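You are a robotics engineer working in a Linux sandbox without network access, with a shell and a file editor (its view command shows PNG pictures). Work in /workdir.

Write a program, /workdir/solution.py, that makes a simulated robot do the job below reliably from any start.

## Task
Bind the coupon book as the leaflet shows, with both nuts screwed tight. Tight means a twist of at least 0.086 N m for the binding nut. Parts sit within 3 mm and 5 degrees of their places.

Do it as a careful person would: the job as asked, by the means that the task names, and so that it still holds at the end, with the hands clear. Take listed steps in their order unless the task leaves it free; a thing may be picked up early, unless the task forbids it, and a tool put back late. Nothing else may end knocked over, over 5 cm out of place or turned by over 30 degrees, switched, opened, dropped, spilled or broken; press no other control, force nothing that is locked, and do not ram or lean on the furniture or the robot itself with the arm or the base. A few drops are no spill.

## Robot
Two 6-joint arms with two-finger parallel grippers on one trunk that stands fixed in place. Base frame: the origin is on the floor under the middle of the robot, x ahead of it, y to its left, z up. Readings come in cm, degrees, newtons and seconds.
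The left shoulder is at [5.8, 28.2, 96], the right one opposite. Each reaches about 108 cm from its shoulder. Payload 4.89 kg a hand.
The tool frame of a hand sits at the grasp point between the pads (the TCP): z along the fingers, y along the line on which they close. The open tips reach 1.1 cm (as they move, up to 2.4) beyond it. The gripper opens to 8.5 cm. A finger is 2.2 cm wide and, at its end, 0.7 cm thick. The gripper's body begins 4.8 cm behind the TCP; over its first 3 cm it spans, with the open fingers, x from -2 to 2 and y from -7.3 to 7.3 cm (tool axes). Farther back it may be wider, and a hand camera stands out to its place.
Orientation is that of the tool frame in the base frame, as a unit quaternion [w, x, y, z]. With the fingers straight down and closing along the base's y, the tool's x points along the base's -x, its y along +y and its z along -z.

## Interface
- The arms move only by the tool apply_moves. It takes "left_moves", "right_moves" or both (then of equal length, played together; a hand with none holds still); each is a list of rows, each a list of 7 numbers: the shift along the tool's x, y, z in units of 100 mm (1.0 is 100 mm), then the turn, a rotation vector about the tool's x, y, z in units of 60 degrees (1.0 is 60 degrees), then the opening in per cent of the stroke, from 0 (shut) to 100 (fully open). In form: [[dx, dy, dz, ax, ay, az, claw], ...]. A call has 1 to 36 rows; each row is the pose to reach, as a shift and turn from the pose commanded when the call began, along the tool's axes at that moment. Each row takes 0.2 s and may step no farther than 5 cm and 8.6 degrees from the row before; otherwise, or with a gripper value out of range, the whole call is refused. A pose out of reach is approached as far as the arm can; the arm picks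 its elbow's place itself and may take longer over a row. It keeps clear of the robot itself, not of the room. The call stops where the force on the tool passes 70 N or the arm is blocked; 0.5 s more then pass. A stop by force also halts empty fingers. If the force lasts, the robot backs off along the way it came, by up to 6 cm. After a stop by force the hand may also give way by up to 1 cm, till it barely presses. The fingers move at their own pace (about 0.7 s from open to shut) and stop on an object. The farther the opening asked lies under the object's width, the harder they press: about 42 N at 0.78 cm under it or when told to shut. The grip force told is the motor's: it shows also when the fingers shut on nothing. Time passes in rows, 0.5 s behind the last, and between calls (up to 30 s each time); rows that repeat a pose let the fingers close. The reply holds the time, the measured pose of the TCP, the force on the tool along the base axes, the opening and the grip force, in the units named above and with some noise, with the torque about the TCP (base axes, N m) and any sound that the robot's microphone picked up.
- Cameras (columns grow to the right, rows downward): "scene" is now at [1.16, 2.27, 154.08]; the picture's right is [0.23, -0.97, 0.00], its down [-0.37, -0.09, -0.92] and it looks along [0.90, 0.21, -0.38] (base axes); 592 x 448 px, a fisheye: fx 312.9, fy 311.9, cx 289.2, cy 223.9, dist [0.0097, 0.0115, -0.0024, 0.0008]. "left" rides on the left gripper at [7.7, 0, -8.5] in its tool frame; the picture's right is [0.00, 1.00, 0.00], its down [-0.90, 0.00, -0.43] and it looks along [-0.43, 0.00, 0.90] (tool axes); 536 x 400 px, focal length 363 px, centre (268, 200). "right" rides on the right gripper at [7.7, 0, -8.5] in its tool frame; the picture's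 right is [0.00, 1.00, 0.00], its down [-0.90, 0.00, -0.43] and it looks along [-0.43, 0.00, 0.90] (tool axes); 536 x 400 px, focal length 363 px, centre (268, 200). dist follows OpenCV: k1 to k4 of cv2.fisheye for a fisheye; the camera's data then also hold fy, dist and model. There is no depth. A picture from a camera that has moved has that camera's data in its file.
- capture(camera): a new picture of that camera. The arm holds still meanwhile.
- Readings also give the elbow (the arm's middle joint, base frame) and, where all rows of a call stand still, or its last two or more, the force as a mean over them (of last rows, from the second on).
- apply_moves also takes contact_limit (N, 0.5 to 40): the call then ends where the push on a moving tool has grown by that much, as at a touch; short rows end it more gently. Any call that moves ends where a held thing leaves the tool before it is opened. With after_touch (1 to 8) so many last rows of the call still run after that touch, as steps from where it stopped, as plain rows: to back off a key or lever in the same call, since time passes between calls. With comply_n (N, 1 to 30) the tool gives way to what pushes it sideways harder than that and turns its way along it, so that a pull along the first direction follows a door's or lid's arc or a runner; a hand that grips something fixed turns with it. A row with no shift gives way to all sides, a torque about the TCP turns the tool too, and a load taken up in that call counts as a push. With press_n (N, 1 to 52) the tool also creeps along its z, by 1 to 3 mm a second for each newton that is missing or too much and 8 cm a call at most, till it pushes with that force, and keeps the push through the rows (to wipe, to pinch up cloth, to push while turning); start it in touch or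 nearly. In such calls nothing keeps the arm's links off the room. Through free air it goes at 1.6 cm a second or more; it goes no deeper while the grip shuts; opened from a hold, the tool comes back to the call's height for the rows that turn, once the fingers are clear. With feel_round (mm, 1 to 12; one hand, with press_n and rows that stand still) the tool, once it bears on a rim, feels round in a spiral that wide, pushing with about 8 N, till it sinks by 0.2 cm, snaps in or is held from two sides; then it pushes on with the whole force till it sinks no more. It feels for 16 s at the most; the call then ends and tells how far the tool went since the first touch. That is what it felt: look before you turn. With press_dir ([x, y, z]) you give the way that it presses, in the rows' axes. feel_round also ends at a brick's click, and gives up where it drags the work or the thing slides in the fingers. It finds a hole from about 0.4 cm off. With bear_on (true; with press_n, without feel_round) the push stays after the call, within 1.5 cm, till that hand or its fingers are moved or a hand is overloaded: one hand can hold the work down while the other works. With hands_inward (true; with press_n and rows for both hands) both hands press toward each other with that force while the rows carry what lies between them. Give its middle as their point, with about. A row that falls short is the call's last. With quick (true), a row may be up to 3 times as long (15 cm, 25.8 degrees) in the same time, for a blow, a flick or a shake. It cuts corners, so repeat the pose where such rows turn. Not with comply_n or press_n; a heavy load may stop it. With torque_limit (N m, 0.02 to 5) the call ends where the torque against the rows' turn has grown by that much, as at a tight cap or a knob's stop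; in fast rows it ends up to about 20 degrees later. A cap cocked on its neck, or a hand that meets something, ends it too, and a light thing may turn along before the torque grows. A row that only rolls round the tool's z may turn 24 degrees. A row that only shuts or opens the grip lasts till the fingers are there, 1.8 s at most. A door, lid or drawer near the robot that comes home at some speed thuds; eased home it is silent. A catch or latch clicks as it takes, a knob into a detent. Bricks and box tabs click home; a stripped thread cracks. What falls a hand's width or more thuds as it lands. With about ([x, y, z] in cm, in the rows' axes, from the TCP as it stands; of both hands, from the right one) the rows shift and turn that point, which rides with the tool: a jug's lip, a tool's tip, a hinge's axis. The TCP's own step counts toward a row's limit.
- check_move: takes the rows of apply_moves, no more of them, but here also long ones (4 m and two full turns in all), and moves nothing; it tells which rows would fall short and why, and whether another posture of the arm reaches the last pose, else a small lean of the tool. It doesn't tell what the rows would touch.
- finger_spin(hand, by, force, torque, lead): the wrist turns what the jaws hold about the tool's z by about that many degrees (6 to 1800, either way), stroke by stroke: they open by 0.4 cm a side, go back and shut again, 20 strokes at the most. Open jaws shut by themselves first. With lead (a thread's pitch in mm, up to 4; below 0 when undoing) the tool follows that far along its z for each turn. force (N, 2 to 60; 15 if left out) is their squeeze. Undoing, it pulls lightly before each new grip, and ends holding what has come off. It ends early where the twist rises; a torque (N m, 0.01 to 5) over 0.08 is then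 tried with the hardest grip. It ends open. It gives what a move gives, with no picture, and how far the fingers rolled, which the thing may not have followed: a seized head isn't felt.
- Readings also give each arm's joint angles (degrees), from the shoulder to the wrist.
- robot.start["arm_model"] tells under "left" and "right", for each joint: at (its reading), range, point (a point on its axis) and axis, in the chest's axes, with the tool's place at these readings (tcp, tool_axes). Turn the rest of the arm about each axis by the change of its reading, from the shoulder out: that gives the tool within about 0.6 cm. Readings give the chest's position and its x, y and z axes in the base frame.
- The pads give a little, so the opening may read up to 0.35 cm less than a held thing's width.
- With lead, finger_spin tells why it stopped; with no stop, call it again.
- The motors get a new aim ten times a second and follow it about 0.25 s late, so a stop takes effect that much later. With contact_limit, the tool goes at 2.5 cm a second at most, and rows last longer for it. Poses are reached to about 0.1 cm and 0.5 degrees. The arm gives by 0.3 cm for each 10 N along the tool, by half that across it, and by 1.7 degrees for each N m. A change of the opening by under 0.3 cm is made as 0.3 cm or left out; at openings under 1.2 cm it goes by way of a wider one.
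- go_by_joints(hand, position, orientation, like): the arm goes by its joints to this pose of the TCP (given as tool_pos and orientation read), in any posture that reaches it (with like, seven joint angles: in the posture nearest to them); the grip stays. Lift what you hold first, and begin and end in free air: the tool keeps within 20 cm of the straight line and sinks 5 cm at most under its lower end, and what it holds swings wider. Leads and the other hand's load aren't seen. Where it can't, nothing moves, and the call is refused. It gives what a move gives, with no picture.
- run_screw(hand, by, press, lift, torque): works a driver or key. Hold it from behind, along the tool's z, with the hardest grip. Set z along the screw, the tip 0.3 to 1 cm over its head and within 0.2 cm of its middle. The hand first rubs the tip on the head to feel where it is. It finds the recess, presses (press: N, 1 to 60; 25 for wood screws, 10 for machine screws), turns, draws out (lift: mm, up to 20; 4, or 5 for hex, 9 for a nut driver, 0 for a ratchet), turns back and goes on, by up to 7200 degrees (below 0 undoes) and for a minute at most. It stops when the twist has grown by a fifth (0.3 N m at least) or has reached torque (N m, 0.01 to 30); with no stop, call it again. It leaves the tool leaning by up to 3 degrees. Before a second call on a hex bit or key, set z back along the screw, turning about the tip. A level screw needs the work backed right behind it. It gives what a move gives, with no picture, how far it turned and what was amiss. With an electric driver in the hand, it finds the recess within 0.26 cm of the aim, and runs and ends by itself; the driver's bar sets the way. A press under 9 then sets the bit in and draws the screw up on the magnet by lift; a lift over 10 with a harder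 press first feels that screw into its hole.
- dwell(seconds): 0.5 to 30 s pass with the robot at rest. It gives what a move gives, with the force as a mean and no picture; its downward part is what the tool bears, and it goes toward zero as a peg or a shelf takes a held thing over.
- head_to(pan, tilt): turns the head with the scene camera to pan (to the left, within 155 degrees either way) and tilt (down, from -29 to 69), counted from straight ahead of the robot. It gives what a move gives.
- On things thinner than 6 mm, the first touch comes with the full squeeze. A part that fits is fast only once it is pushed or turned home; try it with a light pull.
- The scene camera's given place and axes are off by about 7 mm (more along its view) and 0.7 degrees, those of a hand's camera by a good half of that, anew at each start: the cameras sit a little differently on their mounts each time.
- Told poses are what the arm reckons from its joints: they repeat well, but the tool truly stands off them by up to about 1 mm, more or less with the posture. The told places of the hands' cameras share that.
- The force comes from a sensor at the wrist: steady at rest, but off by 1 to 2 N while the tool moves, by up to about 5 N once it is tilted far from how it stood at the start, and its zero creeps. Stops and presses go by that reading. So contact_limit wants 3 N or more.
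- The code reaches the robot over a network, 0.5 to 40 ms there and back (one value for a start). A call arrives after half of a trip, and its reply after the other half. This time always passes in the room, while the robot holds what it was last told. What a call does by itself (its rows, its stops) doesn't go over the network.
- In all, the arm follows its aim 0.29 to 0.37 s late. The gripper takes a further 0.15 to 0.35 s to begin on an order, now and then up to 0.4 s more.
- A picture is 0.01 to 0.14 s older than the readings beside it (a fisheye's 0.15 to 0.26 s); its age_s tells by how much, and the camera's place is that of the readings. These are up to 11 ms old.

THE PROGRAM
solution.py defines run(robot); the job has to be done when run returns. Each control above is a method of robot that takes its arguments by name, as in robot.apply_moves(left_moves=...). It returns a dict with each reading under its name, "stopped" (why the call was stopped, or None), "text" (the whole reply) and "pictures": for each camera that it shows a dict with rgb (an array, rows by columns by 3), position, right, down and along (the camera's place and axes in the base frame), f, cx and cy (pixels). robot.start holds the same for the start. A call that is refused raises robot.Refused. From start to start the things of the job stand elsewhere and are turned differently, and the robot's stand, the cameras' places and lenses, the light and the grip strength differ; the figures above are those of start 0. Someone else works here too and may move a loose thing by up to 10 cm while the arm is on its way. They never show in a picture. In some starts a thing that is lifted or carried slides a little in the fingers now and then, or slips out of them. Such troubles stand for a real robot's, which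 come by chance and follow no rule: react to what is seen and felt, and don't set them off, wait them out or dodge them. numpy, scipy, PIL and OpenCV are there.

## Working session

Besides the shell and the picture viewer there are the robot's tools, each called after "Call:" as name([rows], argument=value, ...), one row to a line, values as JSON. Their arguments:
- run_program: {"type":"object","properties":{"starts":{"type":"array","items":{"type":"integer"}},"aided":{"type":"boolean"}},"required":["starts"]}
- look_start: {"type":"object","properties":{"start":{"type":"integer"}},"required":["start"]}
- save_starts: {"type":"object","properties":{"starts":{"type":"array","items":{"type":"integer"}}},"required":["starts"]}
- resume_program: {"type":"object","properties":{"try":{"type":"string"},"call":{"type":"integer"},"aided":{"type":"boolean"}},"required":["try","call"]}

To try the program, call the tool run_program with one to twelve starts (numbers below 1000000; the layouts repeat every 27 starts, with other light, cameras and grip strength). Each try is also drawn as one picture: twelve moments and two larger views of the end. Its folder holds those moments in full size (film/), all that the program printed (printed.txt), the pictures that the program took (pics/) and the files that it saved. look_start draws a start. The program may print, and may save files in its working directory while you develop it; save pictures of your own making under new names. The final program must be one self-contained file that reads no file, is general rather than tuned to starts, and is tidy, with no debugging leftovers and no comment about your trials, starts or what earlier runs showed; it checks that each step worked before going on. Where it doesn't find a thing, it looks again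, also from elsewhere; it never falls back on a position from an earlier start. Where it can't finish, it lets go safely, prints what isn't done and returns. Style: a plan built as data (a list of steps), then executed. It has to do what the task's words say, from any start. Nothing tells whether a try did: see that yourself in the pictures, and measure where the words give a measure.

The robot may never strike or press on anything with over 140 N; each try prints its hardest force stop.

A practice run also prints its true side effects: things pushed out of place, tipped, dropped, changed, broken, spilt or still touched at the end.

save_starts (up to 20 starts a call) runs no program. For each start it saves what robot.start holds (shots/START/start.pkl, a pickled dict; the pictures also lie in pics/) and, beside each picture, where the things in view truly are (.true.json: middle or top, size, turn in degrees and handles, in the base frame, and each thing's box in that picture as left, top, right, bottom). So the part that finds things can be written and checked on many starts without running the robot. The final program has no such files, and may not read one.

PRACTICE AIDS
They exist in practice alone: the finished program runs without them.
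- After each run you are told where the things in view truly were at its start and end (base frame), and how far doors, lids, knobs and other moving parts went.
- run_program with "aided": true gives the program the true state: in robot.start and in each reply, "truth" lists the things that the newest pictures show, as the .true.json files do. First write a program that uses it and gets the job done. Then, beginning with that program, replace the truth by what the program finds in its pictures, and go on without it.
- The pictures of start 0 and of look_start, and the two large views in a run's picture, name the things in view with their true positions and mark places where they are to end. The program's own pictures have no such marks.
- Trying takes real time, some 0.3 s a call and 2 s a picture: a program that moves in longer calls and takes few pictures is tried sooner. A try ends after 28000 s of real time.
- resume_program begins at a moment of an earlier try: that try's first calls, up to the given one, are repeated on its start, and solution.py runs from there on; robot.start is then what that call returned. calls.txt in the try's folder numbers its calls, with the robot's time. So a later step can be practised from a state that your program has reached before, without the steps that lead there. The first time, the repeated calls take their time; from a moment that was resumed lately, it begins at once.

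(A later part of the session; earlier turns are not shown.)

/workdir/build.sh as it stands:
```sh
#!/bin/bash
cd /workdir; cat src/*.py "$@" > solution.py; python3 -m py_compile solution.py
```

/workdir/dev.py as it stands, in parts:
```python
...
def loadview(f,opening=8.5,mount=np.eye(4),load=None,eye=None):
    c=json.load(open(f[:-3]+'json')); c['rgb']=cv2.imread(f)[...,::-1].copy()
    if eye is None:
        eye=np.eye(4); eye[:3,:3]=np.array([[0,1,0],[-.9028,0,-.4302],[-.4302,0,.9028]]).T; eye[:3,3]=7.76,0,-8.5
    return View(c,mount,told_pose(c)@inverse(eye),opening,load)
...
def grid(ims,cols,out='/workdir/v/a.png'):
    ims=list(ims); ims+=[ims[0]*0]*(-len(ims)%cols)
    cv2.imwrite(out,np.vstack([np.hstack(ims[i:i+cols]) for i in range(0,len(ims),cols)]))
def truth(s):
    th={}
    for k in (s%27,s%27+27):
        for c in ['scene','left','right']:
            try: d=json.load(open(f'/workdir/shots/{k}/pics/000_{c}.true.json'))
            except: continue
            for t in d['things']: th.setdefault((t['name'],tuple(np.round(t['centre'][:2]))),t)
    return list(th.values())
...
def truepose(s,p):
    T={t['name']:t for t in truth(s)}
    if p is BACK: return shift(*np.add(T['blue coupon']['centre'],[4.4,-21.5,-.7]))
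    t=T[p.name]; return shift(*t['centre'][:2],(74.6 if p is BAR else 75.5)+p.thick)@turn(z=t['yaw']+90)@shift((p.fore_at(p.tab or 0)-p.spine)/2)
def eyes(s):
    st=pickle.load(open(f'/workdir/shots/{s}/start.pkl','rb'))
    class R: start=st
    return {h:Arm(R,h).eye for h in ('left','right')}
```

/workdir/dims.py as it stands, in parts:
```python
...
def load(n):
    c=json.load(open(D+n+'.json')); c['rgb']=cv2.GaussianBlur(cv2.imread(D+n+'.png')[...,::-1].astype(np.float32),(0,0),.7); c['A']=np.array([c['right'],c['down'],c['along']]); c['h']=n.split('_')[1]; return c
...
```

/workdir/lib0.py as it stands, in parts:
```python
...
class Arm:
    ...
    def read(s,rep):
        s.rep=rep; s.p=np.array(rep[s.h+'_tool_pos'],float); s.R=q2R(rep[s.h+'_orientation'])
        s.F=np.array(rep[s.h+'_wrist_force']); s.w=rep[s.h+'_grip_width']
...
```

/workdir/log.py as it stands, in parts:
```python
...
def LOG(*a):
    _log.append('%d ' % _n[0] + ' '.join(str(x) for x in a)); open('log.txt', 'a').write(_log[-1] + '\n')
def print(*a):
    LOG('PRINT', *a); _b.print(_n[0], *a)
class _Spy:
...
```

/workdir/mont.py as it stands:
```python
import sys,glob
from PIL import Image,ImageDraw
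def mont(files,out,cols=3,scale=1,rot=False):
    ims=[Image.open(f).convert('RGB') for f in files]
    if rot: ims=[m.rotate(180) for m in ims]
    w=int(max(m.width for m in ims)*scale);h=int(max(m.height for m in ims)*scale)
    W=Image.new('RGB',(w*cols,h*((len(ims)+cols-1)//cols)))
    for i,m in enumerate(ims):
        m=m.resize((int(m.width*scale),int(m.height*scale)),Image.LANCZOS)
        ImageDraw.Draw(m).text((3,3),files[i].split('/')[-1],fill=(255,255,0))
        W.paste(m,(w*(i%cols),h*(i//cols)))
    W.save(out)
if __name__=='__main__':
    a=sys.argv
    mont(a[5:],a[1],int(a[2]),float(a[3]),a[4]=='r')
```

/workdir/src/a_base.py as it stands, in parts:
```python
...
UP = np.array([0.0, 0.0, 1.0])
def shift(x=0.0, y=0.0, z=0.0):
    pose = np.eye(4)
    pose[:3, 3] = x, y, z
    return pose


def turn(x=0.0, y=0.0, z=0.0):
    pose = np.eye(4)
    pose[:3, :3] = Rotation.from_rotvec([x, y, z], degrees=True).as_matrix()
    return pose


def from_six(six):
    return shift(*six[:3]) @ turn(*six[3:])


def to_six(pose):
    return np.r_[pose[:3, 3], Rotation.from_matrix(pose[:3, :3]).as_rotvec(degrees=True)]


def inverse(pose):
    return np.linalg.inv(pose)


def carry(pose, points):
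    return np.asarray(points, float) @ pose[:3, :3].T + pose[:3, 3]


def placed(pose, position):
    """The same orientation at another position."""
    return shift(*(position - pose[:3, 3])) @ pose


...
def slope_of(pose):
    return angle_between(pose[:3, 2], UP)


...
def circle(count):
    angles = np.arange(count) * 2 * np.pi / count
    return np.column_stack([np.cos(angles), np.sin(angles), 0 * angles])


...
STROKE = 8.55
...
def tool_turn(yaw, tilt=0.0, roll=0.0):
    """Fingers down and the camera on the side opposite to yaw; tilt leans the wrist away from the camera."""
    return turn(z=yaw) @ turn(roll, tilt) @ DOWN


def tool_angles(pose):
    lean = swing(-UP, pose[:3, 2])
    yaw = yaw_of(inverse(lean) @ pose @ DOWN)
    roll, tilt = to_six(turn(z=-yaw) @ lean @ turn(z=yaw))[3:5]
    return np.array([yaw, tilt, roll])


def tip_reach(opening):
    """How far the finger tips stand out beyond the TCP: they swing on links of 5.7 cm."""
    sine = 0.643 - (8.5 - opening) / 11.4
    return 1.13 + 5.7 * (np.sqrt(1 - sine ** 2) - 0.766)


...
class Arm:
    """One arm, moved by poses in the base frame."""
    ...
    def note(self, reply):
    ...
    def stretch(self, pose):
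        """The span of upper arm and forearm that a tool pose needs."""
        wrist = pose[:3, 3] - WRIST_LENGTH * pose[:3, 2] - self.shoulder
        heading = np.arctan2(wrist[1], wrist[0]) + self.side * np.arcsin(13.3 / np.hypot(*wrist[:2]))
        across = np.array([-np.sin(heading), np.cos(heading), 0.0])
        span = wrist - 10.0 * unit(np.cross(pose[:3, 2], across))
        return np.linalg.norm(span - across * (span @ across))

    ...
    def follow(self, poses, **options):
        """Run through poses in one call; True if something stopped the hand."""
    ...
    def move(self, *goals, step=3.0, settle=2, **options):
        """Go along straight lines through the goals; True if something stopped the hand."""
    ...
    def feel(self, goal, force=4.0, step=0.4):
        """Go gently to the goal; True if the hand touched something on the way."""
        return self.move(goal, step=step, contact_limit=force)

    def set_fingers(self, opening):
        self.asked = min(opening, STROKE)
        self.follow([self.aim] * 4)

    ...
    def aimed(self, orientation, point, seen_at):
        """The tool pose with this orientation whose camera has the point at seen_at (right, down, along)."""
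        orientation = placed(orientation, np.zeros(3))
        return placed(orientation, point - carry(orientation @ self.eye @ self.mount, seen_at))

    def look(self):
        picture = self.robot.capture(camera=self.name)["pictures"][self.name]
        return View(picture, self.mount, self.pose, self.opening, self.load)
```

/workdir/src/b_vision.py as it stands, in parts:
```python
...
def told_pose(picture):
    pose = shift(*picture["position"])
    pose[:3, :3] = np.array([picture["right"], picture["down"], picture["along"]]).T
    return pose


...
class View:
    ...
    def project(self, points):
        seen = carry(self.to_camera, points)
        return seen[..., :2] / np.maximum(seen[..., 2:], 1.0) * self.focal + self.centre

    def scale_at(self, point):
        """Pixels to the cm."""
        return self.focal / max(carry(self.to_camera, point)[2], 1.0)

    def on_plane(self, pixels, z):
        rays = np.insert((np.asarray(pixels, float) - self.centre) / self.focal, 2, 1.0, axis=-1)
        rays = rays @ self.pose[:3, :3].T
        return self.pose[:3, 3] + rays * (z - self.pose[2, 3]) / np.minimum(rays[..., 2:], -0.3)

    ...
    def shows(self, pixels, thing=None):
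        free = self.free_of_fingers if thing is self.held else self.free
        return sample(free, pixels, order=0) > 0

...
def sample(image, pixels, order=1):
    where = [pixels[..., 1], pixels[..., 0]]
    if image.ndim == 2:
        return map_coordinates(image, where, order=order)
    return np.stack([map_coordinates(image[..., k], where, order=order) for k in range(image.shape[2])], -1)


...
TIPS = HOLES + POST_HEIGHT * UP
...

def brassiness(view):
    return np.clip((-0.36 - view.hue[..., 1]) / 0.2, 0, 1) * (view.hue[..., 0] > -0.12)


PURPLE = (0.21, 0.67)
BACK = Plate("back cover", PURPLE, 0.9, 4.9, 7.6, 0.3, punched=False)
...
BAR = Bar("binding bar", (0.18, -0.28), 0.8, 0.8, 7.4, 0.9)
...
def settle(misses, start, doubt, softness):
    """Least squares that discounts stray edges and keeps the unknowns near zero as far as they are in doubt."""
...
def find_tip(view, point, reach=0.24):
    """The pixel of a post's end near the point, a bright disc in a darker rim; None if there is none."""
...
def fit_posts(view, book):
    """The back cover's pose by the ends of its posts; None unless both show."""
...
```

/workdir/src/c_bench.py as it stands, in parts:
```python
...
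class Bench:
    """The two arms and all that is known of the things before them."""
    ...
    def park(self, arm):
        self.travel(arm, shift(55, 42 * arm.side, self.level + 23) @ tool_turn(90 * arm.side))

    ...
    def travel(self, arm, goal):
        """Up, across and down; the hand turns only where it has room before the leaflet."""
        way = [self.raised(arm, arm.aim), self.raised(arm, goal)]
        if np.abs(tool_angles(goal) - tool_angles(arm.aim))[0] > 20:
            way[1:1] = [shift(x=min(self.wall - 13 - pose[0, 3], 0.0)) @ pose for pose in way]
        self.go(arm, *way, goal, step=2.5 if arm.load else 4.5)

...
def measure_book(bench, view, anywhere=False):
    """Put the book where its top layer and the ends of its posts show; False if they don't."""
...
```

```bash
cd /workdir && cut -c1-230 runs/011_start4/log.txt
```

```text
26   reply apply_moves 50.4 stopped in row 11 (right hand): the force on the tool changed by as much as was asked; the commanded pose now lies on the row's line, as far along as the tool got ["right joints allow a turn about the t
26 touch [ 67.88 -31.24  75.66] [ 67.91 -31.23  75.74] [-0.5  0.2  0.8]
26 calibrate right green coupon [-0.03 -0.09  0.13  0.19  0.05 -0.14]
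38   reply apply_moves 79.0 stopped in row 12 (left hand): the force on the tool changed by as much as was asked; the commanded pose now lies on the row's line, as far along as the tool got ["left joints allow a turn about the too
38 touch [67.83 11.74 75.76] [67.87 11.71 75.63] [-0.1  0.8  1.2]
38 calibrate left yellow coupon [ 0.02 -0.06  0.42 -0.56 -0.03  0.05]
41 measure_book True [80.73 -9.72 74.98  0.   -0.   -0.13]
41 choose_grip blue coupon ('left', (-1, 15, 1.8), np.False_)
44 see_plate blue coupon True [78.26 11.7  75.66  0.12  0.02 -0.06]
49 see_load [ 1.82 -1.65  2.1 ] [78.18 11.68 79.44  0.03  3.98  0.23] 4.87 19.6 [ 0.5 -0.5 -0.3]
51 see_load [ 1.82 -1.61  2.09] [74.66 -6.85 85.23 -0.33 -0.2  -0.12] 4.87 20.1 [0.2 0.2 0.2]
51 measure_book True [80.65 -9.79 74.88  0.    0.   -0.21]
54 see_load [ 1.81 -1.65  2.09] [80.66 -9.81 77.91 -0.08  0.38 -0.15] 4.87 20.2 [ 0.  -0.4  0.4]
54 posts_below True
56 see_load [ 1.81 -1.63  2.07] [80.67 -9.76 77.11 -0.13 -0.29 -0.15] 4.87 20.1 [ 0.6 -0.6  0. ]
62 is_seated blue coupon True [80.68 -9.8  74.84  0.   -0.   -0.05]
62 choose_grip green coupon ('right', (1, 15, 1.8), np.False_)
65 see_plate green coupon True [ 69.52 -31.29  75.76   0.41  -0.81  -0.09]
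70 see_load [1.81 2.07 1.87] [ 69.52 -31.23  79.64   0.17  -2.17  -0.11] 5.67 19.5 [-0.3  0.4 -0.9]
72 see_load [1.79 2.01 1.84] [ 75.76 -13.02  85.52   0.02  -0.32  -0.07] 5.67 20.2 [-0.7  0.1 -0.5]
72 measure_book True [80.71 -9.73 74.95  0.   -0.   -0.14]
75 see_load [1.82 2.05 1.85] [80.71 -9.67 77.95  0.01 -0.42 -0.01] 5.67 20.6 [-0.8  0.4  0. ]
75 posts_below True
77 see_load [1.8  2.04 1.84] [80.71 -9.74 77.19  0.1  -0.59 -0.01] 5.67 19.5 [-0.7  0.3  0.3]
83 is_seated green coupon True [80.71 -9.75 74.91 -0.    0.   -0.2 ]
83 choose_grip yellow coupon ('left', (-1, 15, 1.8), np.False_)
86 see_plate yellow coupon True [69.5  11.73 75.65  0.06 -0.2  -0.08]
91 see_load [ 1.82 -2.02  1.94] [69.49 11.67 79.5   0.06  0.88 -0.05] 5.67 19.7 [ 0.1 -0.6 -0.1]
93 see_load [ 1.83 -2.02  1.9 ] [75.34 -6.84 85.61  0.04  0.07 -0.56] 5.67 20.1 [ 0.3 -0.2  0.2]
93 measure_book True [80.67 -9.78 74.89 -0.    0.   -0.2 ]
96 see_load [ 1.79 -2.03  1.95] [80.66 -9.79 77.92  0.15  0.16 -0.14] 5.67 20.3 [ 0.4 -0.4  0.3]
96 posts_below True
98 see_load [ 1.79 -2.05  1.92] [80.7  -9.81 77.14  0.16  0.35 -0.15] 5.67 20.3 [ 0.1 -0.4 -0.2]
104 is_seated yellow coupon True [80.68 -9.78 74.81  0.   -0.   -0.17]
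104 choose_grip pink coupon ('right', (1, 15, 1.8), np.False_)
107 see_plate pink coupon True [ 78.32 -31.26  75.76   0.25  -0.56  -0.12]
112 see_load [1.75 1.65 2.15] [ 78.26 -31.23  79.47  -0.04  -0.01  -0.09] 4.87 20.1 [-0.5  0.3 -1.1]
114 see_load [1.74 1.65 2.15] [ 75.05 -13.03  85.03   0.05   0.08  -0.09] 4.87 20.3 [-0.3 -0.2 -0.4]
114 measure_book True [80.77 -9.76 74.93  0.   -0.   -0.14]
117 see_load [1.78 1.62 2.17] [80.73 -9.72 77.99 -0.07  0.16 -0.11] 4.87 20.3 [-0.4  0.1  0.5]
117 posts_below True
119 see_load [1.78 1.65 2.14] [80.72 -9.73 77.14 -0.01 -0.22 -0.1 ] 4.87 20.1 [-0.4  0.6 -0.1]
125 is_seated pink coupon True [80.72 -9.74 74.87 -0.   -0.   -0.23]
125 choose_grip front cover ('left', (-1, 15, 1.8), np.False_)
128 see_plate front cover True [87.08 11.7  75.71 -0.06 -0.09 -0.06]
133 see_load [ 1.79 -1.64  1.89] [87.08 11.69 79.6   0.17  0.43 -0.12] 5.08 19.8 [-0.3 -0.4  0. ]
135 see_load [ 1.79 -1.6   1.89] [75.17 -6.81 85.46 -0.22  0.19 -0.14] 5.08 19.8 [ 0.2 -0.4  0.3]
135 measure_book True [80.68 -9.8  74.81  0.   -0.   -0.24]
138 see_load [ 1.81 -1.63  1.88] [80.76 -9.82 77.92 -0.03 -0.64 -0.13] 5.08 19.9 [-0.3 -0.5  0.1]
140 see_load [ 1.79 -1.65  1.88] [80.76 -9.78 77.9  -0.05  0.12 -0.13] 5.08 20.1 [-0.2 -0.7  0.2]
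142 see_load [ 1.81 -1.63  1.87] [80.66 -9.78 77.89 -0.14 -0.05 -0.16] 5.08 19.6 [ 0.1 -0.6 -0.1]
142 posts_below True
144 see_load [ 1.77 -1.64  1.89] [80.66 -9.78 77.11 -0.1  -0.8  -0.14] 5.08 19.6 [-0.8 -0.2  0.5]
150 is_seated front cover True [80.67 -9.79 74.87 -0.    0.   -0.14]
150 choose_grip binding bar ('right', (1, 15, 1.8), np.False_)
153 see_plate binding bar True [ 86.74 -27.74  75.59   0.17  -0.33 -25.99]
153 choose_grip binding bar ('right', (1, 15, 1.8), np.False_)
155 see_plate binding bar True [ 86.74 -27.76  75.58   0.34  -0.44 -26.01]
160 see_load [ 1.33 -0.    2.3 ] [ 86.77 -27.76  79.63   0.86  -0.37 -26.  ] 1.6 23.0 [-0.3  0.3 -1. ]
162 see_load [1.31 0.01 2.29] [ 76.22 -13.32  84.87  -0.22  -0.7   -0.12] 1.6 22.1 [ 0.   0.1 -0.4]
162 measure_book True [80.74 -9.74 74.98  0.    0.   -0.19]
165 see_load [1.3  0.01 2.29] [80.76 -9.77 78.71  0.22 -0.02 -0.1 ] 1.6 22.4 [-0.1  0.1  0.3]
165 posts_below True
167 see_load [ 1.32 -0.01  2.29] [80.76 -9.75 77.88  0.3  -1.49 -0.08] 1.6 22.2 [0.  0.1 0.2]
173 is_seated binding bar True [80.71 -9.74 74.92 -0.    0.   -0.23]
175 cpu 23.483984261
```

```bash
cd /workdir && ls runs/008_start{0,5,7,10,15}/pics | tr '\n' ' ' | sed 's/[0-9_a-z]*\.json //g'; cat > t4.py <<'E'
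from dev import *
ims=[]
for s in (0,5,7,10,15):
    E=eyes(s)
    for f in sorted(glob.glob(f'runs/008_start{s}/pics/*_[lr]*.png'))[2:]:
        h='left' if 'left' in f else 'right'
        v=loadview(f,8.5,eye=E[h]); raw=cv2.imread(f)
        for t in truth(s):
            if 'nut' not in t['name']: continue
            c=np.array(t['centre']); p=v.project(c); sc=v.scale_at(c)
            if not(30<p[0]<506 and 30<p[1]<370) or sc<15: continue
            n=int(sc*3.2); im=cv2.resize(cv2.getRectSubPix(raw,(n,n),tuple(map(float,p))),(200,200),interpolation=cv2.INTER_CUBIC)
            cv2.putText(im,'%d %s t%d %.0f'%(s,f[-13:-10].strip('/'),t['tilt'],sc),(2,14),0,.5,(255,255,255)); ims.append(im)
grid(ims,7); print(len(ims))
E
python3 t4.py
```

```text
runs/008_start0/pics: 000_left.png 000_right.png 000_scene.png 006_right.png 008_right.png 011_right.png 015_right.png 017_right.png  runs/008_start10/pics: 000_left.png 000_right.png 000_scene.png 006_left.png 008_left.png 011_left.png 015_left.png 017_left.png  runs/008_start15/pics: 000_left.png 000_right.png 000_scene.png 006_right.png 008_right.png 011_right.png 015_right.png 017_right.png  runs/008_start5/pics: 000_left.png 000_right.png 000_scene.png 006_left.png 008_left.png 011_left.png 015_left.png 017_left.png  runs/008_start7/pics: 000_left.png 000_right.png 000_scene.png 006_right.png 008_right.png 011_right.png 015_right.png 017_right.png 022_left.png 025_left.png 027_left.png 031_left.png 034_left.png 30
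```

View /workdir/v/a.png

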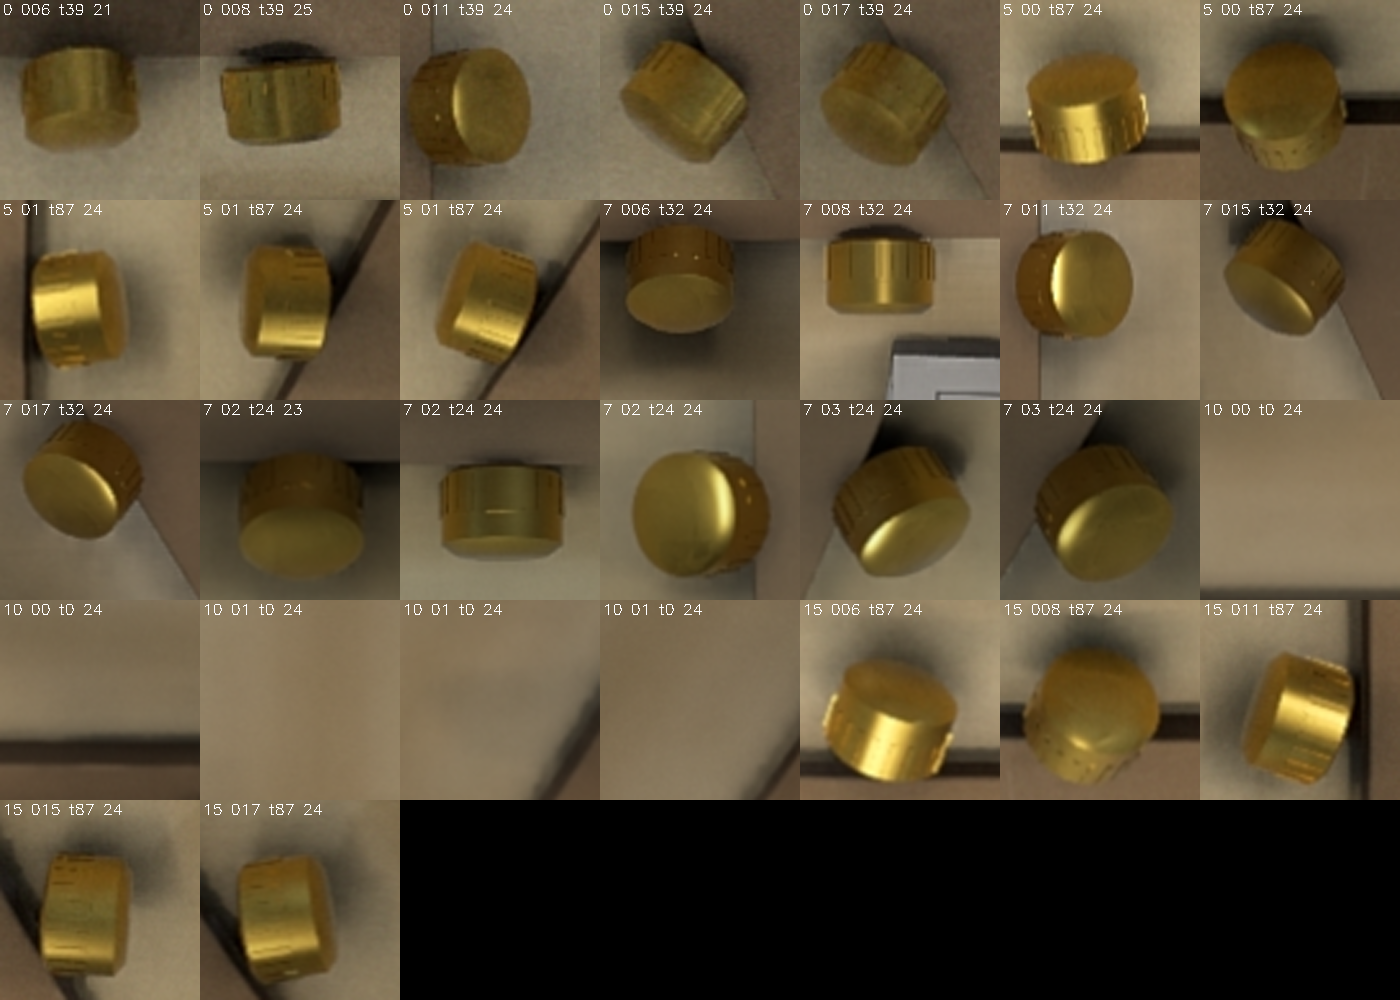

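```bash
cd /workdir && python3 - <<'E'
s=open('src/b_vision.py').read()
a=s.index('def brassiness'); b=s.index('PURPLE =')
s=s[:a]+s[b:]
s+='''

# ---------------------------------------------------------------- the nuts

NUT_RADIUS, NUT_HEIGHT = 0.95, 1.2
NUT_PROFILE = ((0.93, -0.6), (0.95, 0.05), (0.9, 0.45), (0.5, 0.58))


class Nut:
    """A cap nut. Its frame lies in its middle, with z toward the closed top."""
    name = "binding nut"
    corners = np.vstack([radius * circle(36) + height * UP for radius, height in NUT_PROFILE])

    def __init__(self, pose):
        self.pose = pose

    @property
    def middle(self):
        return self.pose[:3, 3]


def brass(view):
    """+1 where the picture has the hue of brass, -1 elsewhere."""
    return np.clip((-0.5 - view.hue[..., 1]) / 0.08, -1, 1) - 2.0 * (view.hue[..., 0] < -0.15)


def brass_spots(view, z):
    """The middles of the brass patches that are as large as a nut, laid onto the level plane z."""
    patches = cv2.morphologyEx(((brass(view) > 0) & (view.free > 0)).astype(np.uint8), cv2.MORPH_OPEN, np.ones((3, 3)))
    _, _, stats, centres = cv2.connectedComponentsWithStats(patches)
    spots = view.on_plane(centres[1:], z)
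    return [spot for spot, area in zip(spots, stats[1:, cv2.CC_STAT_AREA]) if 1.3 < area / view.scale_at(spot) ** 2 < 5.5]


def brass_outline(view, point, thing=None):
    """Pixels on the outline of the brass patch that covers the point."""
    radii = np.arange(0.3, 1.8, 0.015) * view.scale_at(point)
    rays = view.project(point) + radii[:, None] * circle(36)[:, None, :2]
    ends = np.cumsum(sample(brass(view), rays), axis=1).argmax(axis=1)
    pixels = rays[np.arange(36), ends]
    return pixels[(ends > 4) & (ends < len(radii) - 5) & view.shows(pixels, thing)]


def outline_misses(view, pixels, pose):
    """How far, in cm, outline pixels lie outside the silhouette of a nut."""
    directions = circle(72)[:, :2].T
    extent = (view.project(carry(pose, Nut.corners)) @ directions).max(axis=0)
    return (pixels @ directions - extent).max(axis=1) / view.scale_at(pose[:3, 3])


def fit_nut(outlines, guess, doubt):
    """The pose that fits the outlines, given as (view, pixels), and its mean miss in cm."""
    def misses(trial):
        pose = guess @ from_six([*trial[:5], 0.0])
        return 25 * (np.concatenate([outline_misses(*outline, pose) for outline in outlines]) - trial[5])

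    solved = np.zeros(6)
    for softness in (5.0, 1.0):
        solved = settle(misses, solved, np.array([*doubt, 0.02]), softness)
    return guess @ from_six([*solved[:5], 0.0]), np.minimum(np.abs(misses(solved)) / 25, 0.15).mean()
'''
open('src/b_vision.py','w').write(s)
E
cat > t4.py <<'E'
import dev
from dev import *
np.set_printoptions(precision=3)
data=[];ims=[]
for s in (0,5,7,15):
    E=eyes(s)
    for t in truth(s):
        if 'nut' not in t['name'] or not t['tilt']: continue
        outs=[]
        for f in sorted(glob.glob(f'runs/008_start{s}/pics/*_[lr]*.png'))[2:]:
            h='left' if 'left' in f else 'right'
            v=loadview(f,8.5,eye=E[h])
            c=np.array(t['centre']); p=v.project(c); sc=v.scale_at(c)
            if not(30<p[0]<506 and 30<p[1]<370) or sc<15: continue
            sp=min(brass_spots(v,c[2]),key=lambda q:np.linalg.norm(q-c))
            outs.append((v,brass_outline(v,sp)))
        ax=turn(y=t['tilt'] if s in(0,7) else -t['tilt'])
        data.append((s,outs,shift(*c)@ax))
def mk(pr):
    dev.Nut.corners=np.vstack([r*circle(36)+z*UP for r,z in pr])
def prof(q): return ((q[0],-.6),(q[1],-.52),(q[1],q[2]),(q[3],q[4]),(q[5],q[6]),(0,.6))
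n=sum(len(d[1]) for d in data)
def res(x):
    mk(prof(x[:7])); k=7;r=[]
    for s,outs,P in data:
        Q=P@from_six([0,0,0,*x[k:k+2],0]); k+=2
        for v,px in outs:
            d=v.pose[:3,:3]@x[k:k+3]; r+=[outline_misses(v,px,shift(*d)@Q),[x[k+2]*.1]]; k+=3
    return np.concatenate(r)
x0=np.r_[.9,.95,.05,.9,.45,.5,.58,np.zeros(2*len(data)+3*n)]
r=least_squares(res,x0,loss='soft_l1',f_scale=.03,max_nfev=40); print(r.x[:7],np.abs(r.fun).mean())
mk(prof(r.x[:7])); k=7
for s,outs,P in data:
    Q=P@from_six([0,0,0,*r.x[k:k+2],0]); k+=2; print(s,Q[:3,2],slope_of(Q))
    for v,px in outs:
        d=v.pose[:3,:3]@r.x[k:k+3]; k+=3; p=v.project(P[:3,3]); m=int(v.scale_at(P[:3,3])*3.2)
        im=cv2.resize(cv2.getRectSubPix(np.clip(v.rgb[...,::-1],0,255).astype(np.uint8),(m,m),tuple(map(float,p))),(200,200),interpolation=cv2.INTER_CUBIC)
        T=lambda q:np.round((q-p+m/2)*200/m-.5).astype(np.int32)
        cv2.polylines(im,[cv2.convexHull(T(v.project(carry(shift(*d)@Q,Nut.corners))))],True,(255,255,0),1)
        for q in T(px): cv2.circle(im,tuple(q),1,(0,0,255),-1)
        ims.append(im)
grid(ims,7)
E
python3 t4.py
```

```text
[ 0.778  0.881 -0.071  0.855  0.451  0.147  0.582] 0.01870316143563019
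0 [0.63  0.106 0.769] 39.69277825093649
5 [-0.985 -0.131  0.113] 83.53019784643747
7 [0.562 0.038 0.827] 34.249041236642995
7 [ 0.466 -0.017  0.884] 27.824781888740496
15 [-0.942  0.312  0.121] 83.06206291977675
```

View /workdir/v/a.png

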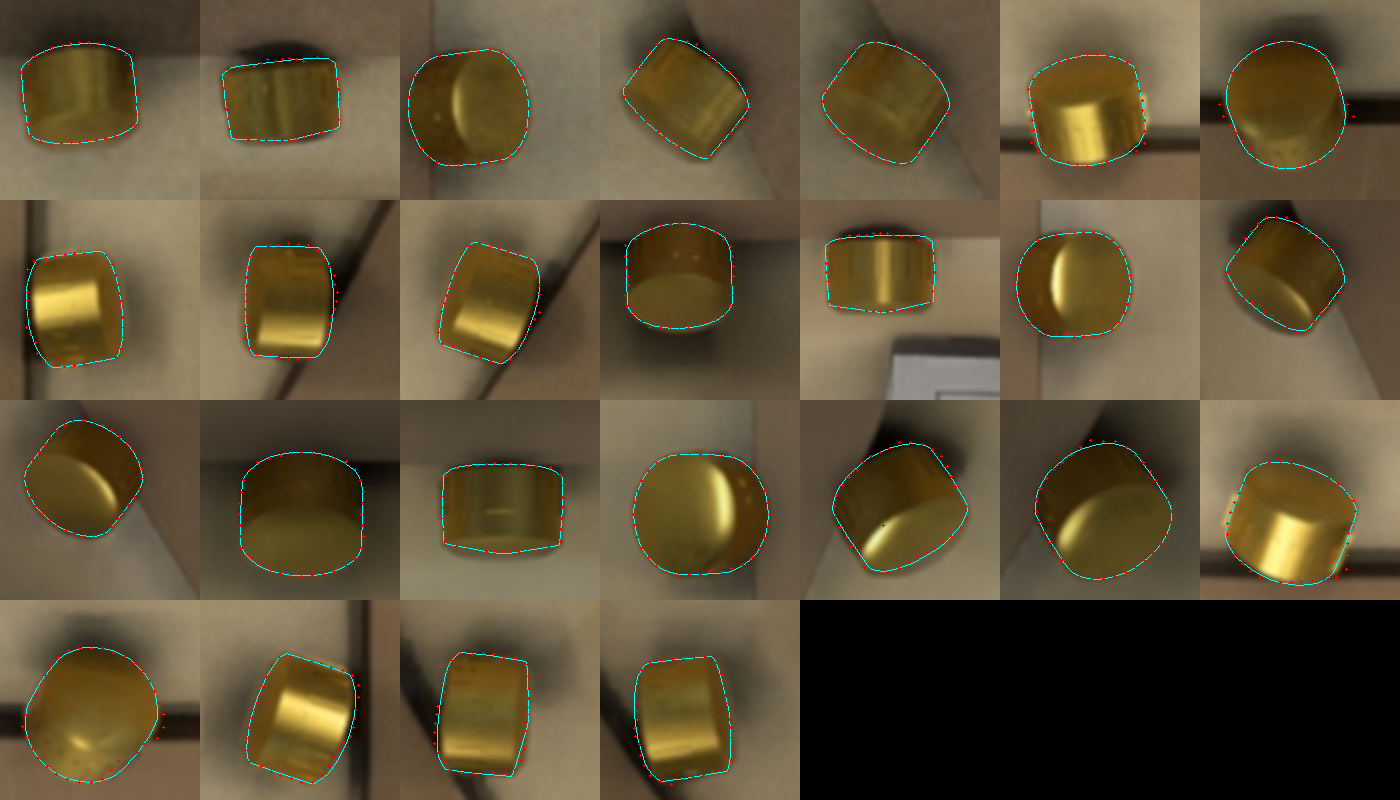

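```bash
cd /workdir && sed -i 's/^NUT_PROFILE = .*/NUT_PROFILE = ((0.84, -0.6), (0.92, -0.52), (0.92, 0.0), (0.89, 0.46), (0.2, 0.6))/' src/b_vision.py && python3 - <<'E'
from dev import *
print({h:to_six(e).round(4).tolist() for h,e in eyes(4).items()})
st=pickle.load(open('shots/4/start.pkl','rb'))
class R: start=st
b=Bench(R); print([a.shoulder for a in b.arms])
for s in (5,26,9,2):
    B=truepose(s,BACK)
    for t in carry(B,TIPS):
        print(s,t,[round(a.stretch(shift(*t+[0,0,2.2])@tool_turn(0)),1) for a in b.arms])
E
cat > x3.py <<'E'
def rebuild(robot):
    import pickle
    st=pickle.load(open('/workdir/shots/4/start.pkl','rb')) if 0 else None
    b=Bench.__new__(Bench); b.arms=[]
    for n,m in (('left',[0.02,-0.06,0.42,-0.56,-0.03,0.05]),('right',[-0.03,-0.09,0.13,0.19,0.05,-0.14])):
        a=Arm.__new__(Arm); a.robot=robot; a.name=n; a.side=1 if n=='left' else -1; a.shoulder=np.array([5.8,28.2*a.side,96.])
        a.note(robot.dwell(seconds=.5)); a.aim=a.pose; a.asked=STROKE; a.mount=from_six(m); a.load=None; a.calibrated=True
        a.eye=inverse(a.pose)@told_pose(robot.capture(camera=n)['pictures'][n]); b.arms.append(a)
    b.active=b.arms[1]; b.level=74.62; b.wall=98; b.book=from_six([80.71,-9.74,74.92,0,0,-.2]); b.top=BAR; b.loose={}; b.nuts=[]; b.bound={}; b.failed=[]; b.fixtures=[]
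    return b
def st(arm,tag): LOG(tag,to_six(arm.pose)[:3],tool_angles(arm.pose),'open',arm.opening,arm.squeeze,'F',arm.force,'M',arm.moment.round(3))
def run(robot):
    robot=_Spy(robot); b=rebuild(robot); L,R=b.arms
    p=np.array([67.2,-8.8,75.2]); outs=[]
    for yaw,tilt in ((-90,25),(0,0),(-90,-10)):
        b.travel(R,R.aimed(tool_turn(yaw,tilt),p,(0,0,16))); v=R.look()
        sp=min(brass_spots(v,p[2]),key=lambda q:np.linalg.norm(q-p)); outs.append((v,brass_outline(v,sp)))
    P,e=fit_nut(outs,shift(*p),(1,1,1,20,20)); LOG('nut',to_six(P),e)
    P,e=fit_nut(outs,shift(*p)@turn(x=180),(1,1,1,20,20)); LOG('nut flipped',to_six(P),e)
    P,e=fit_nut(outs,shift(*p),(1,1,1,.01,.01)); LOG('nut',to_six(P),e)
    tool=shift(P[0,3],P[1,3],b.level+.25+tip_reach(1.9))@tool_turn(-90)
    R.asked=3.2; b.travel(R,shift(z=2)@tool); R.feel(tool); R.look(); R.set_fingers(1.3); st(R,'grip'); R.look()
    held=inverse(R.pose)@P; LOG('held',to_six(held))
    R.move(shift(z=6)@R.aim); v=R.look()
    Q,e=fit_nut([(v,brass_outline(v,(R.pose@held)[:3,3]))],R.pose@held,(.01,.3,.3,.01,.01)); LOG('inhand',to_six(inverse(R.pose@held)@Q),e)
    R.move(shift(66,-6,92)@tool_turn(-90,60)); c=(R.pose@held)[:3,3]
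    L.move(L.aimed(tool_turn(-90,0)@np.eye(4),c,(0,0,22))) if 0 else None
    L.move(L.aimed(tool_turn(90,60),c,(0,-3,22))); L.look(); b.park(L)
    b.travel(R,R.aimed(tool_turn(-90,10),carry(b.book,2*UP),(0,-4.5,21))); v=R.look(); LOG(fit_posts(v,b.book) is not None); measure_book(b,v)
    tip=carry(b.book,TIPS[1])
    tool=shift(*tip+[0,0,.6])@turn(z=0)@inverse(placed(held,held[:3,3])) 
    tool=placed(tool_turn(-90),tip+[0,0,.6]-carry(tool_turn(-90),held[:3,3]))
    b.travel(R,shift(z=.4)@tool); st(R,'hover'); LOG('off',(R.pose@held)[:3,3]-tip); R.look()
    LOG(R.feel(shift(z=-.7)@tool,force=3,step=.1)); st(R,'touch'); LOG('off',(R.pose@held)[:3,3]-tip); R.look()
    R.follow([R.aim]*6,press_n=5); st(R,'press'); LOG('off',(R.pose@held)[:3,3]-tip); R.look()
    for i in range(3):
        R.note(robot.finger_spin(hand='right',by=360,force=15,torque=.05,lead=1.0)); R.aim=R.pose; st(R,'spin'); LOG('off',(R.pose@held)[:3,3]-tip); R.look()
    R.asked=4; R.move(shift(z=5)@R.aim); R.look()
E
./build.sh log.py x3.py
```

```text
{'left': [7.71, 0.04, -8.49, -19.9658, -20.0405, 88.5069], 'right': [7.6731, -0.0354, -8.4354, -20.0109, -20.0073, 88.4492]}
[array([ 6., 42., 96.]), array([  6., -42.,  96.])]
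5 [90.7  5.2 77.4] [np.float64(81.8), np.float64(86.4)]
5 [90.7 -4.8 77.4] [np.float64(86.2), np.float64(81.9)]
26 [90.7  0.2 77.4] [np.float64(83.9), np.float64(84.1)]
26 [90.7 -9.8 77.4] [np.float64(88.7), np.float64(80.0)]
9 [90.7 -9.8 77.4] [np.float64(88.7), np.float64(80.0)]
9 [ 90.7 -19.8  77.4] [np.float64(94.3), np.float64(76.9)]
2 [85.7  0.2 77.4] [np.float64(79.4), np.float64(79.6)]
2 [85.7 -9.8 77.4] [np.float64(84.5), np.float64(75.3)]
```

Call:
resume_program(try="011_start4", call=173)

```text
start 4: the program ran to its end; ended at 417 s after 37 calls; force stops 0; side effects: none; picture: runs/012_start4/film.png
truly, at the start (base frame, cm): blue coupon middle [76.3, 11.7, 75.6], turned -90.0 degrees; green coupon middle [67.4, -31.3, 75.6], turned -90.0 degrees; yellow coupon middle [67.5, 11.7, 75.6], turned -90.0 degrees; pink coupon middle [76.2, -31.3, 75.6], turned -90.0 degrees; front cover middle [85.5, 11.7, 75.6], turned -90.0 degrees; binding bar middle [86.7, -27.8, 75.0], turned -116.0 degrees; binding nut middle [67.2, -8.8, 75.2], turned 77.0 degrees; binding nut middle [69.6, -4.1, 75.2], turned -153.0 degrees; back cover middle [78.7, -9.8, 76.0], turned -90.0 degrees; brown work board middle [78.7, -9.8, 74.7], turned -90.0 degrees
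truly, at the end (base frame, cm): blue coupon middle [79.3, -9.6, 75.0], turned -97.0 degrees; green coupon middle [79.3, -9.7, 75.2], turned -97.0 degrees; yellow coupon middle [79.3, -9.7, 75.4], turned -98.0 degrees; pink coupon middle [79.3, -9.7, 75.6], turned -98.0 degrees; front cover middle [79.7, -9.7, 75.8], turned -97.0 degrees; binding bar middle [81.3, -9.9, 76.4], turned -97.0 degrees; binding nut middle [80.7, -14.9, 77.7], turned 69.0 degrees; binding nut middle [69.6, -4.1, 75.2], turned -153.0 degrees; back cover middle [79.3, -9.7, 76.0], turned -97.0 degrees; brown work board middle [78.7, -9.8, 74.7], turned -90.0 degrees; coupon book leaflet middle [109.9, -6.9, 87.3], turned -92.0 degrees
```

```bash
cd /workdir && sed -e "s/'left joints allow[^']*',//; s/\"\(left\|right\) joints allow[^\"]*\",*//g" runs/012_start4/log.txt | cut -c1-600; ls runs/012_start4/pics | grep png | tr '\n' ' '; python3 mont.py v/a.png 4 0.75 n $(ls runs/012_start4/pics/*.png | tail -n 12)
```

```text
1   reply dwell 292.3 None []
3   reply dwell 293.3 None []
10 nut [67.24 -8.76 75.23 -3.22  6.01  0.  ] 0.019095056596348137
10 nut flipped [ 67.23  -8.77  75.1  177.51  -0.    -2.66] 0.019220114671095963
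10 nut [67.23 -8.77 75.23  0.    0.    0.  ] 0.022880083039988945
14 grip [67.27 -8.76 77.33] [-89.84  -0.08   0.08] open 1.81 20.1 F [0.2 0.2 0.3] M [-0.03  0.05  0.02]
15 held [  -0.     -0.04    2.1  -127.02 -127.38    0.  ]
17 inhand [ 0.01 -0.11 -0.2   0.   -0.    0.  ] 0.010731783631616592
23 True
23 measure_book True [80.67 -9.68 74.65  0.   -0.   -0.92]
24 hover [ 80.63 -14.65  80.18] [-90.16   0.32  -0.  ] open 1.76 19.2 F [-0.4 -0.1  0.2] M [ 0.02 -0.04  0.01]
24 off [0.   0.03 0.92]
26   reply apply_moves 328.0 stopped in row 5 (right hand): the force on the tool changed by as much as was asked; the commanded pose now lies on the row's line, as far along as the tool got [ "stopped in row 5 (right hand): the force on the tool changed by as much as was asked; the commanded pose now lies on the row's line, as far along as the tool got"]
26 True
26 touch [ 80.63 -14.68  80.05] [-90.16   0.32  -0.  ] open 1.81 19.7 F [ 0.  -0.3  0.7] M [ 0.05 -0.02  0.02]
26 off [0.   0.   0.79]
28 press [ 80.65 -14.68  80.04] [-90.16   0.32  -0.  ] open 1.81 19.0 F [-1.  -0.3  4.2] M [ 0.   -0.02  0.03]
28 off [0.02 0.   0.78]
30   reply finger_spin 357.8 None ['fingers rolled: 360.0', 'strokes: 3']
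30 spin [ 80.71 -14.79  79.98] [-89.68  -0.08   0.24] open 2.75 0.0 F [-0.2  0.  -0.2] M [ 0.   -0.02  0.01]
30 off [ 0.09 -0.12  0.72]
32   reply finger_spin 386.1 None ['fingers rolled: 360.0', 'strokes: 3']
32 spin [ 80.74 -14.71  79.92] [-89.51  -0.49   0.48] open 2.75 0.1 F [-0.1 -0.1 -0.3] M [ 0.02 -0.01  0.01]
32 off [ 0.13 -0.06  0.66]
34   reply finger_spin 415.3 None ['fingers rolled: 360.0', 'strokes: 3']
34 spin [ 80.7  -14.74  79.84] [-89.84  -0.08   0.08] open 2.75 0.1 F [-0.3 -0.5 -0.4] M [ 0.07 -0.03  0.01]
34 off [ 0.07 -0.07  0.58]
206_right.png 208_left.png 210_right.png 212_right.png 214_right.png 217_right.png 220_right.png 222_right.png 224_right.png 227_left.png 231_right.png 233_right.png 235_right.png 237_right.png 240_right.png 243_right.png 246_right.png 248_right.png 
```

View /workdir/v/a.png

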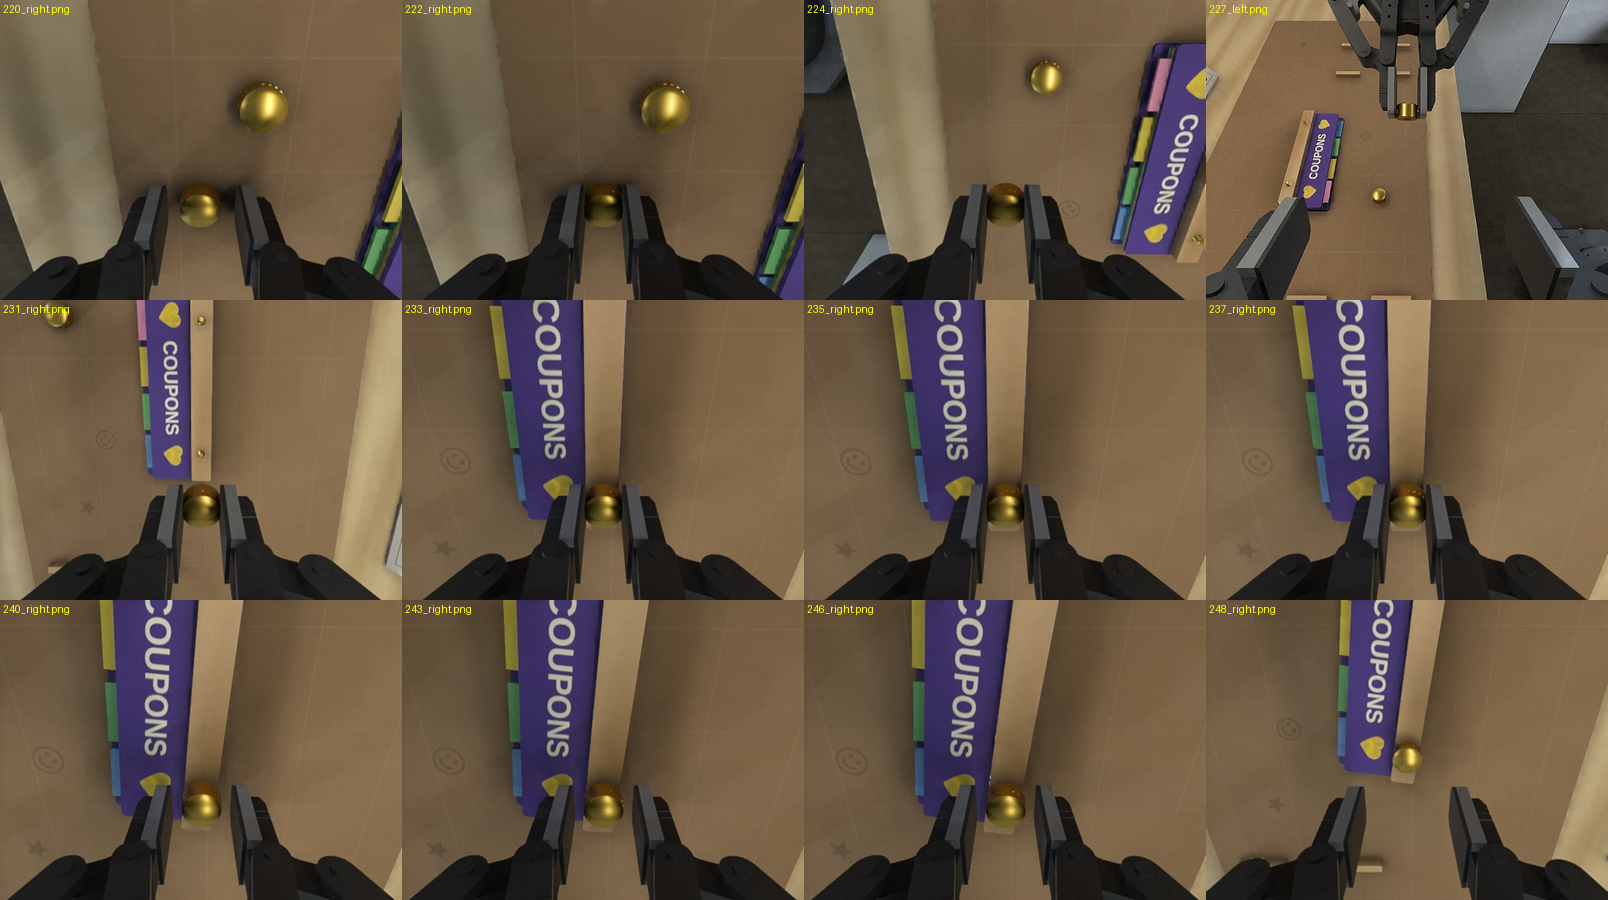

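```bash
cd /workdir && tail -8 runs/012_start4/calls.txt && cat > t2.py <<'E'
from dev import *
E=eyes(4)
M={'left':from_six([0.02,-0.06,0.42,-0.56,-0.03,0.05]),'right':from_six([-0.03,-0.09,0.13,0.19,0.05,-0.14])}
B=from_six([80.71,-9.74,74.92,0,0,-.2])
ims=[]
for f in ['runs/012_start4/pics/231_right.png',sorted(glob.glob('runs/011_start4/pics/*_right.png'))[-1]]:
    v=loadview(f,2,M['right'],eye=E['right']); raw=cv2.imread(f)
    for tip in carry(B,TIPS):
        p=find_tip(v,tip); x,y=np.round(v.project(tip)).astype(int)
        c=cv2.resize(cv2.getRectSubPix(raw,(31,31),(float(x),float(y))),None,fx=8,fy=8,interpolation=cv2.INTER_CUBIC)
        if p is not None: cv2.circle(c,tuple(np.round((p-[x,y]+15.5)*8-.5).astype(int)),int(8*.17*v.scale_at(tip)),(0,0,255),1)
        ims.append(c)
for f,c in (('222_right',(268,275)),('224_right',(268,275)),('227_left',(268,150)),('248_right',(268,210))):
    ims.append(cv2.resize(cv2.getRectSubPix(cv2.imread(f'runs/012_start4/pics/{f}.png'),(83,83),c),(248,248),interpolation=cv2.INTER_CUBIC))
grid(ims,4)
E
python3 t2.py
python3 - <<'E'
s=open('/workdir/x3.py').read()
a=s.index('def run(robot)')
open('/workdir/rb.py','w').write(s[:a].replace('[5.8,28.2*a.side,96.]','[6,42*a.side,96.]'))
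E
cat > x4.py <<'E'
def run(robot):
    robot=_Spy(robot); b=rebuild(robot); L,R=b.arms; st(R,'start')
    R.asked=2.75
    axis=R.aim.copy()
    for stroke in range(7):
        R.asked=2.75; z=R.pose[2,3]
        R.follow([placed(tool_turn(tool_angles(R.aim)[0]+(40-tool_angles(R.aim)[0])*t),R.aim[:3,3]) for t in np.arange(1,10)/9]+[placed(tool_turn(40),R.aim[:3,3])]*1)
        R.set_fingers(0.9); st(R,'shut')
        R.follow([R.aim]*6,press_n=12); st(R,'press')
        for k in range(3):
            stop=R.follow([R.aim@turn(z=a) for a in np.arange(1,9)*7]+[R.aim@turn(z=56)]*2,press_n=12,torque_limit=0.12); st(R,' turn %s'%stop)
            if stop: break
        if stop: break
        R.look()
        R.asked=2.75; R.follow([R.aim]*4,press_n=1) if 0 else R.set_fingers(2.75)
        st(R,'open')
    R.note(robot.dwell(seconds=1)); st(R,'dwell'); R.look()
    for k in range(5):
        stop=R.follow([R.aim@turn(z=a) for a in (1,2,3,4,4,4,4)],press_n=12); st(R,' more')
        if abs(R.moment[2])>.2: break
    R.set_fingers(3); R.move(shift(z=5)@R.aim); R.look()
E
./build.sh log.py rb.py x4.py
```

```text
203 357.8 s finger_spin
204 357.8 s capture
205 386.1 s finger_spin
206 386.1 s capture
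207 415.3 s finger_spin
208 415.3 s capture
209 416.8 s apply_moves
210 416.8 s capture
```

View /workdir/v/a.png

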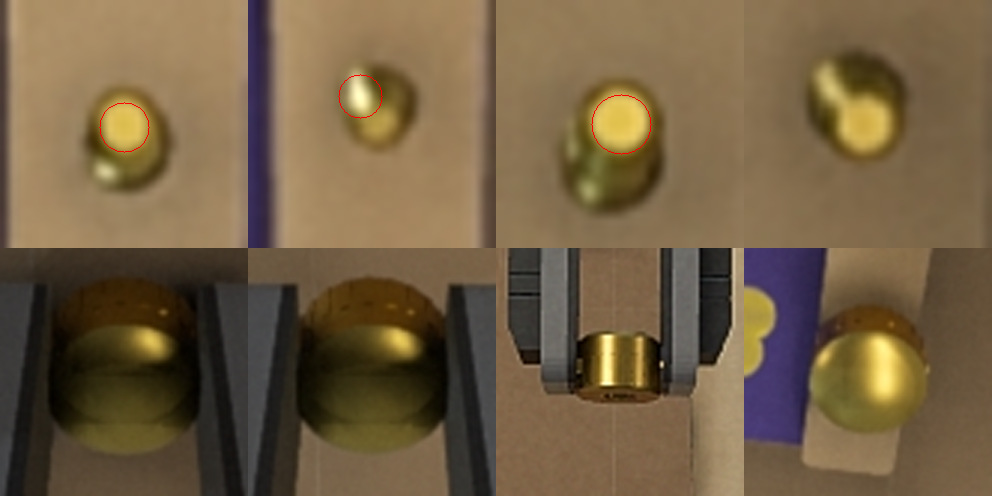

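Call:
resume_program(try="012_start4", call=208)

```text
start 4: the program ran to its end; ended at 452 s after 23 calls; force stops 0; side effects: none; picture: runs/013_start4/film.png
truly, at the start (base frame, cm): blue coupon middle [76.3, 11.7, 75.6], turned -90.0 degrees; green coupon middle [67.4, -31.3, 75.6], turned -90.0 degrees; yellow coupon middle [67.5, 11.7, 75.6], turned -90.0 degrees; pink coupon middle [76.2, -31.3, 75.6], turned -90.0 degrees; front cover middle [85.5, 11.7, 75.6], turned -90.0 degrees; binding bar middle [86.7, -27.8, 75.0], turned -116.0 degrees; binding nut middle [67.2, -8.8, 75.2], turned 77.0 degrees; binding nut middle [69.6, -4.1, 75.2], turned -153.0 degrees; back cover middle [78.7, -9.8, 76.0], turned -90.0 degrees; brown work board middle [78.7, -9.8, 74.7], turned -90.0 degrees
truly, at the end (base frame, cm): blue coupon middle [77.4, -19.5, 75.0], turned 34.0 degrees; green coupon middle [77.4, -19.5, 75.2], turned 34.0 degrees; yellow coupon middle [77.4, -19.5, 75.4], turned 33.0 degrees; front cover middle [77.2, -19.1, 75.8], turned 33.0 degrees; binding bar middle [76.3, -17.8, 76.4], turned 33.0 degrees; binding nut middle [80.4, -15.0, 77.6], turned 9.0 degrees; back cover middle [77.4, -19.5, 76.0], turned 34.0 degrees; brown work board middle [78.7, -9.8, 74.7], turned -90.0 degrees; coupon book leaflet middle [109.9, -6.9, 87.3], turned -92.0 degrees
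```

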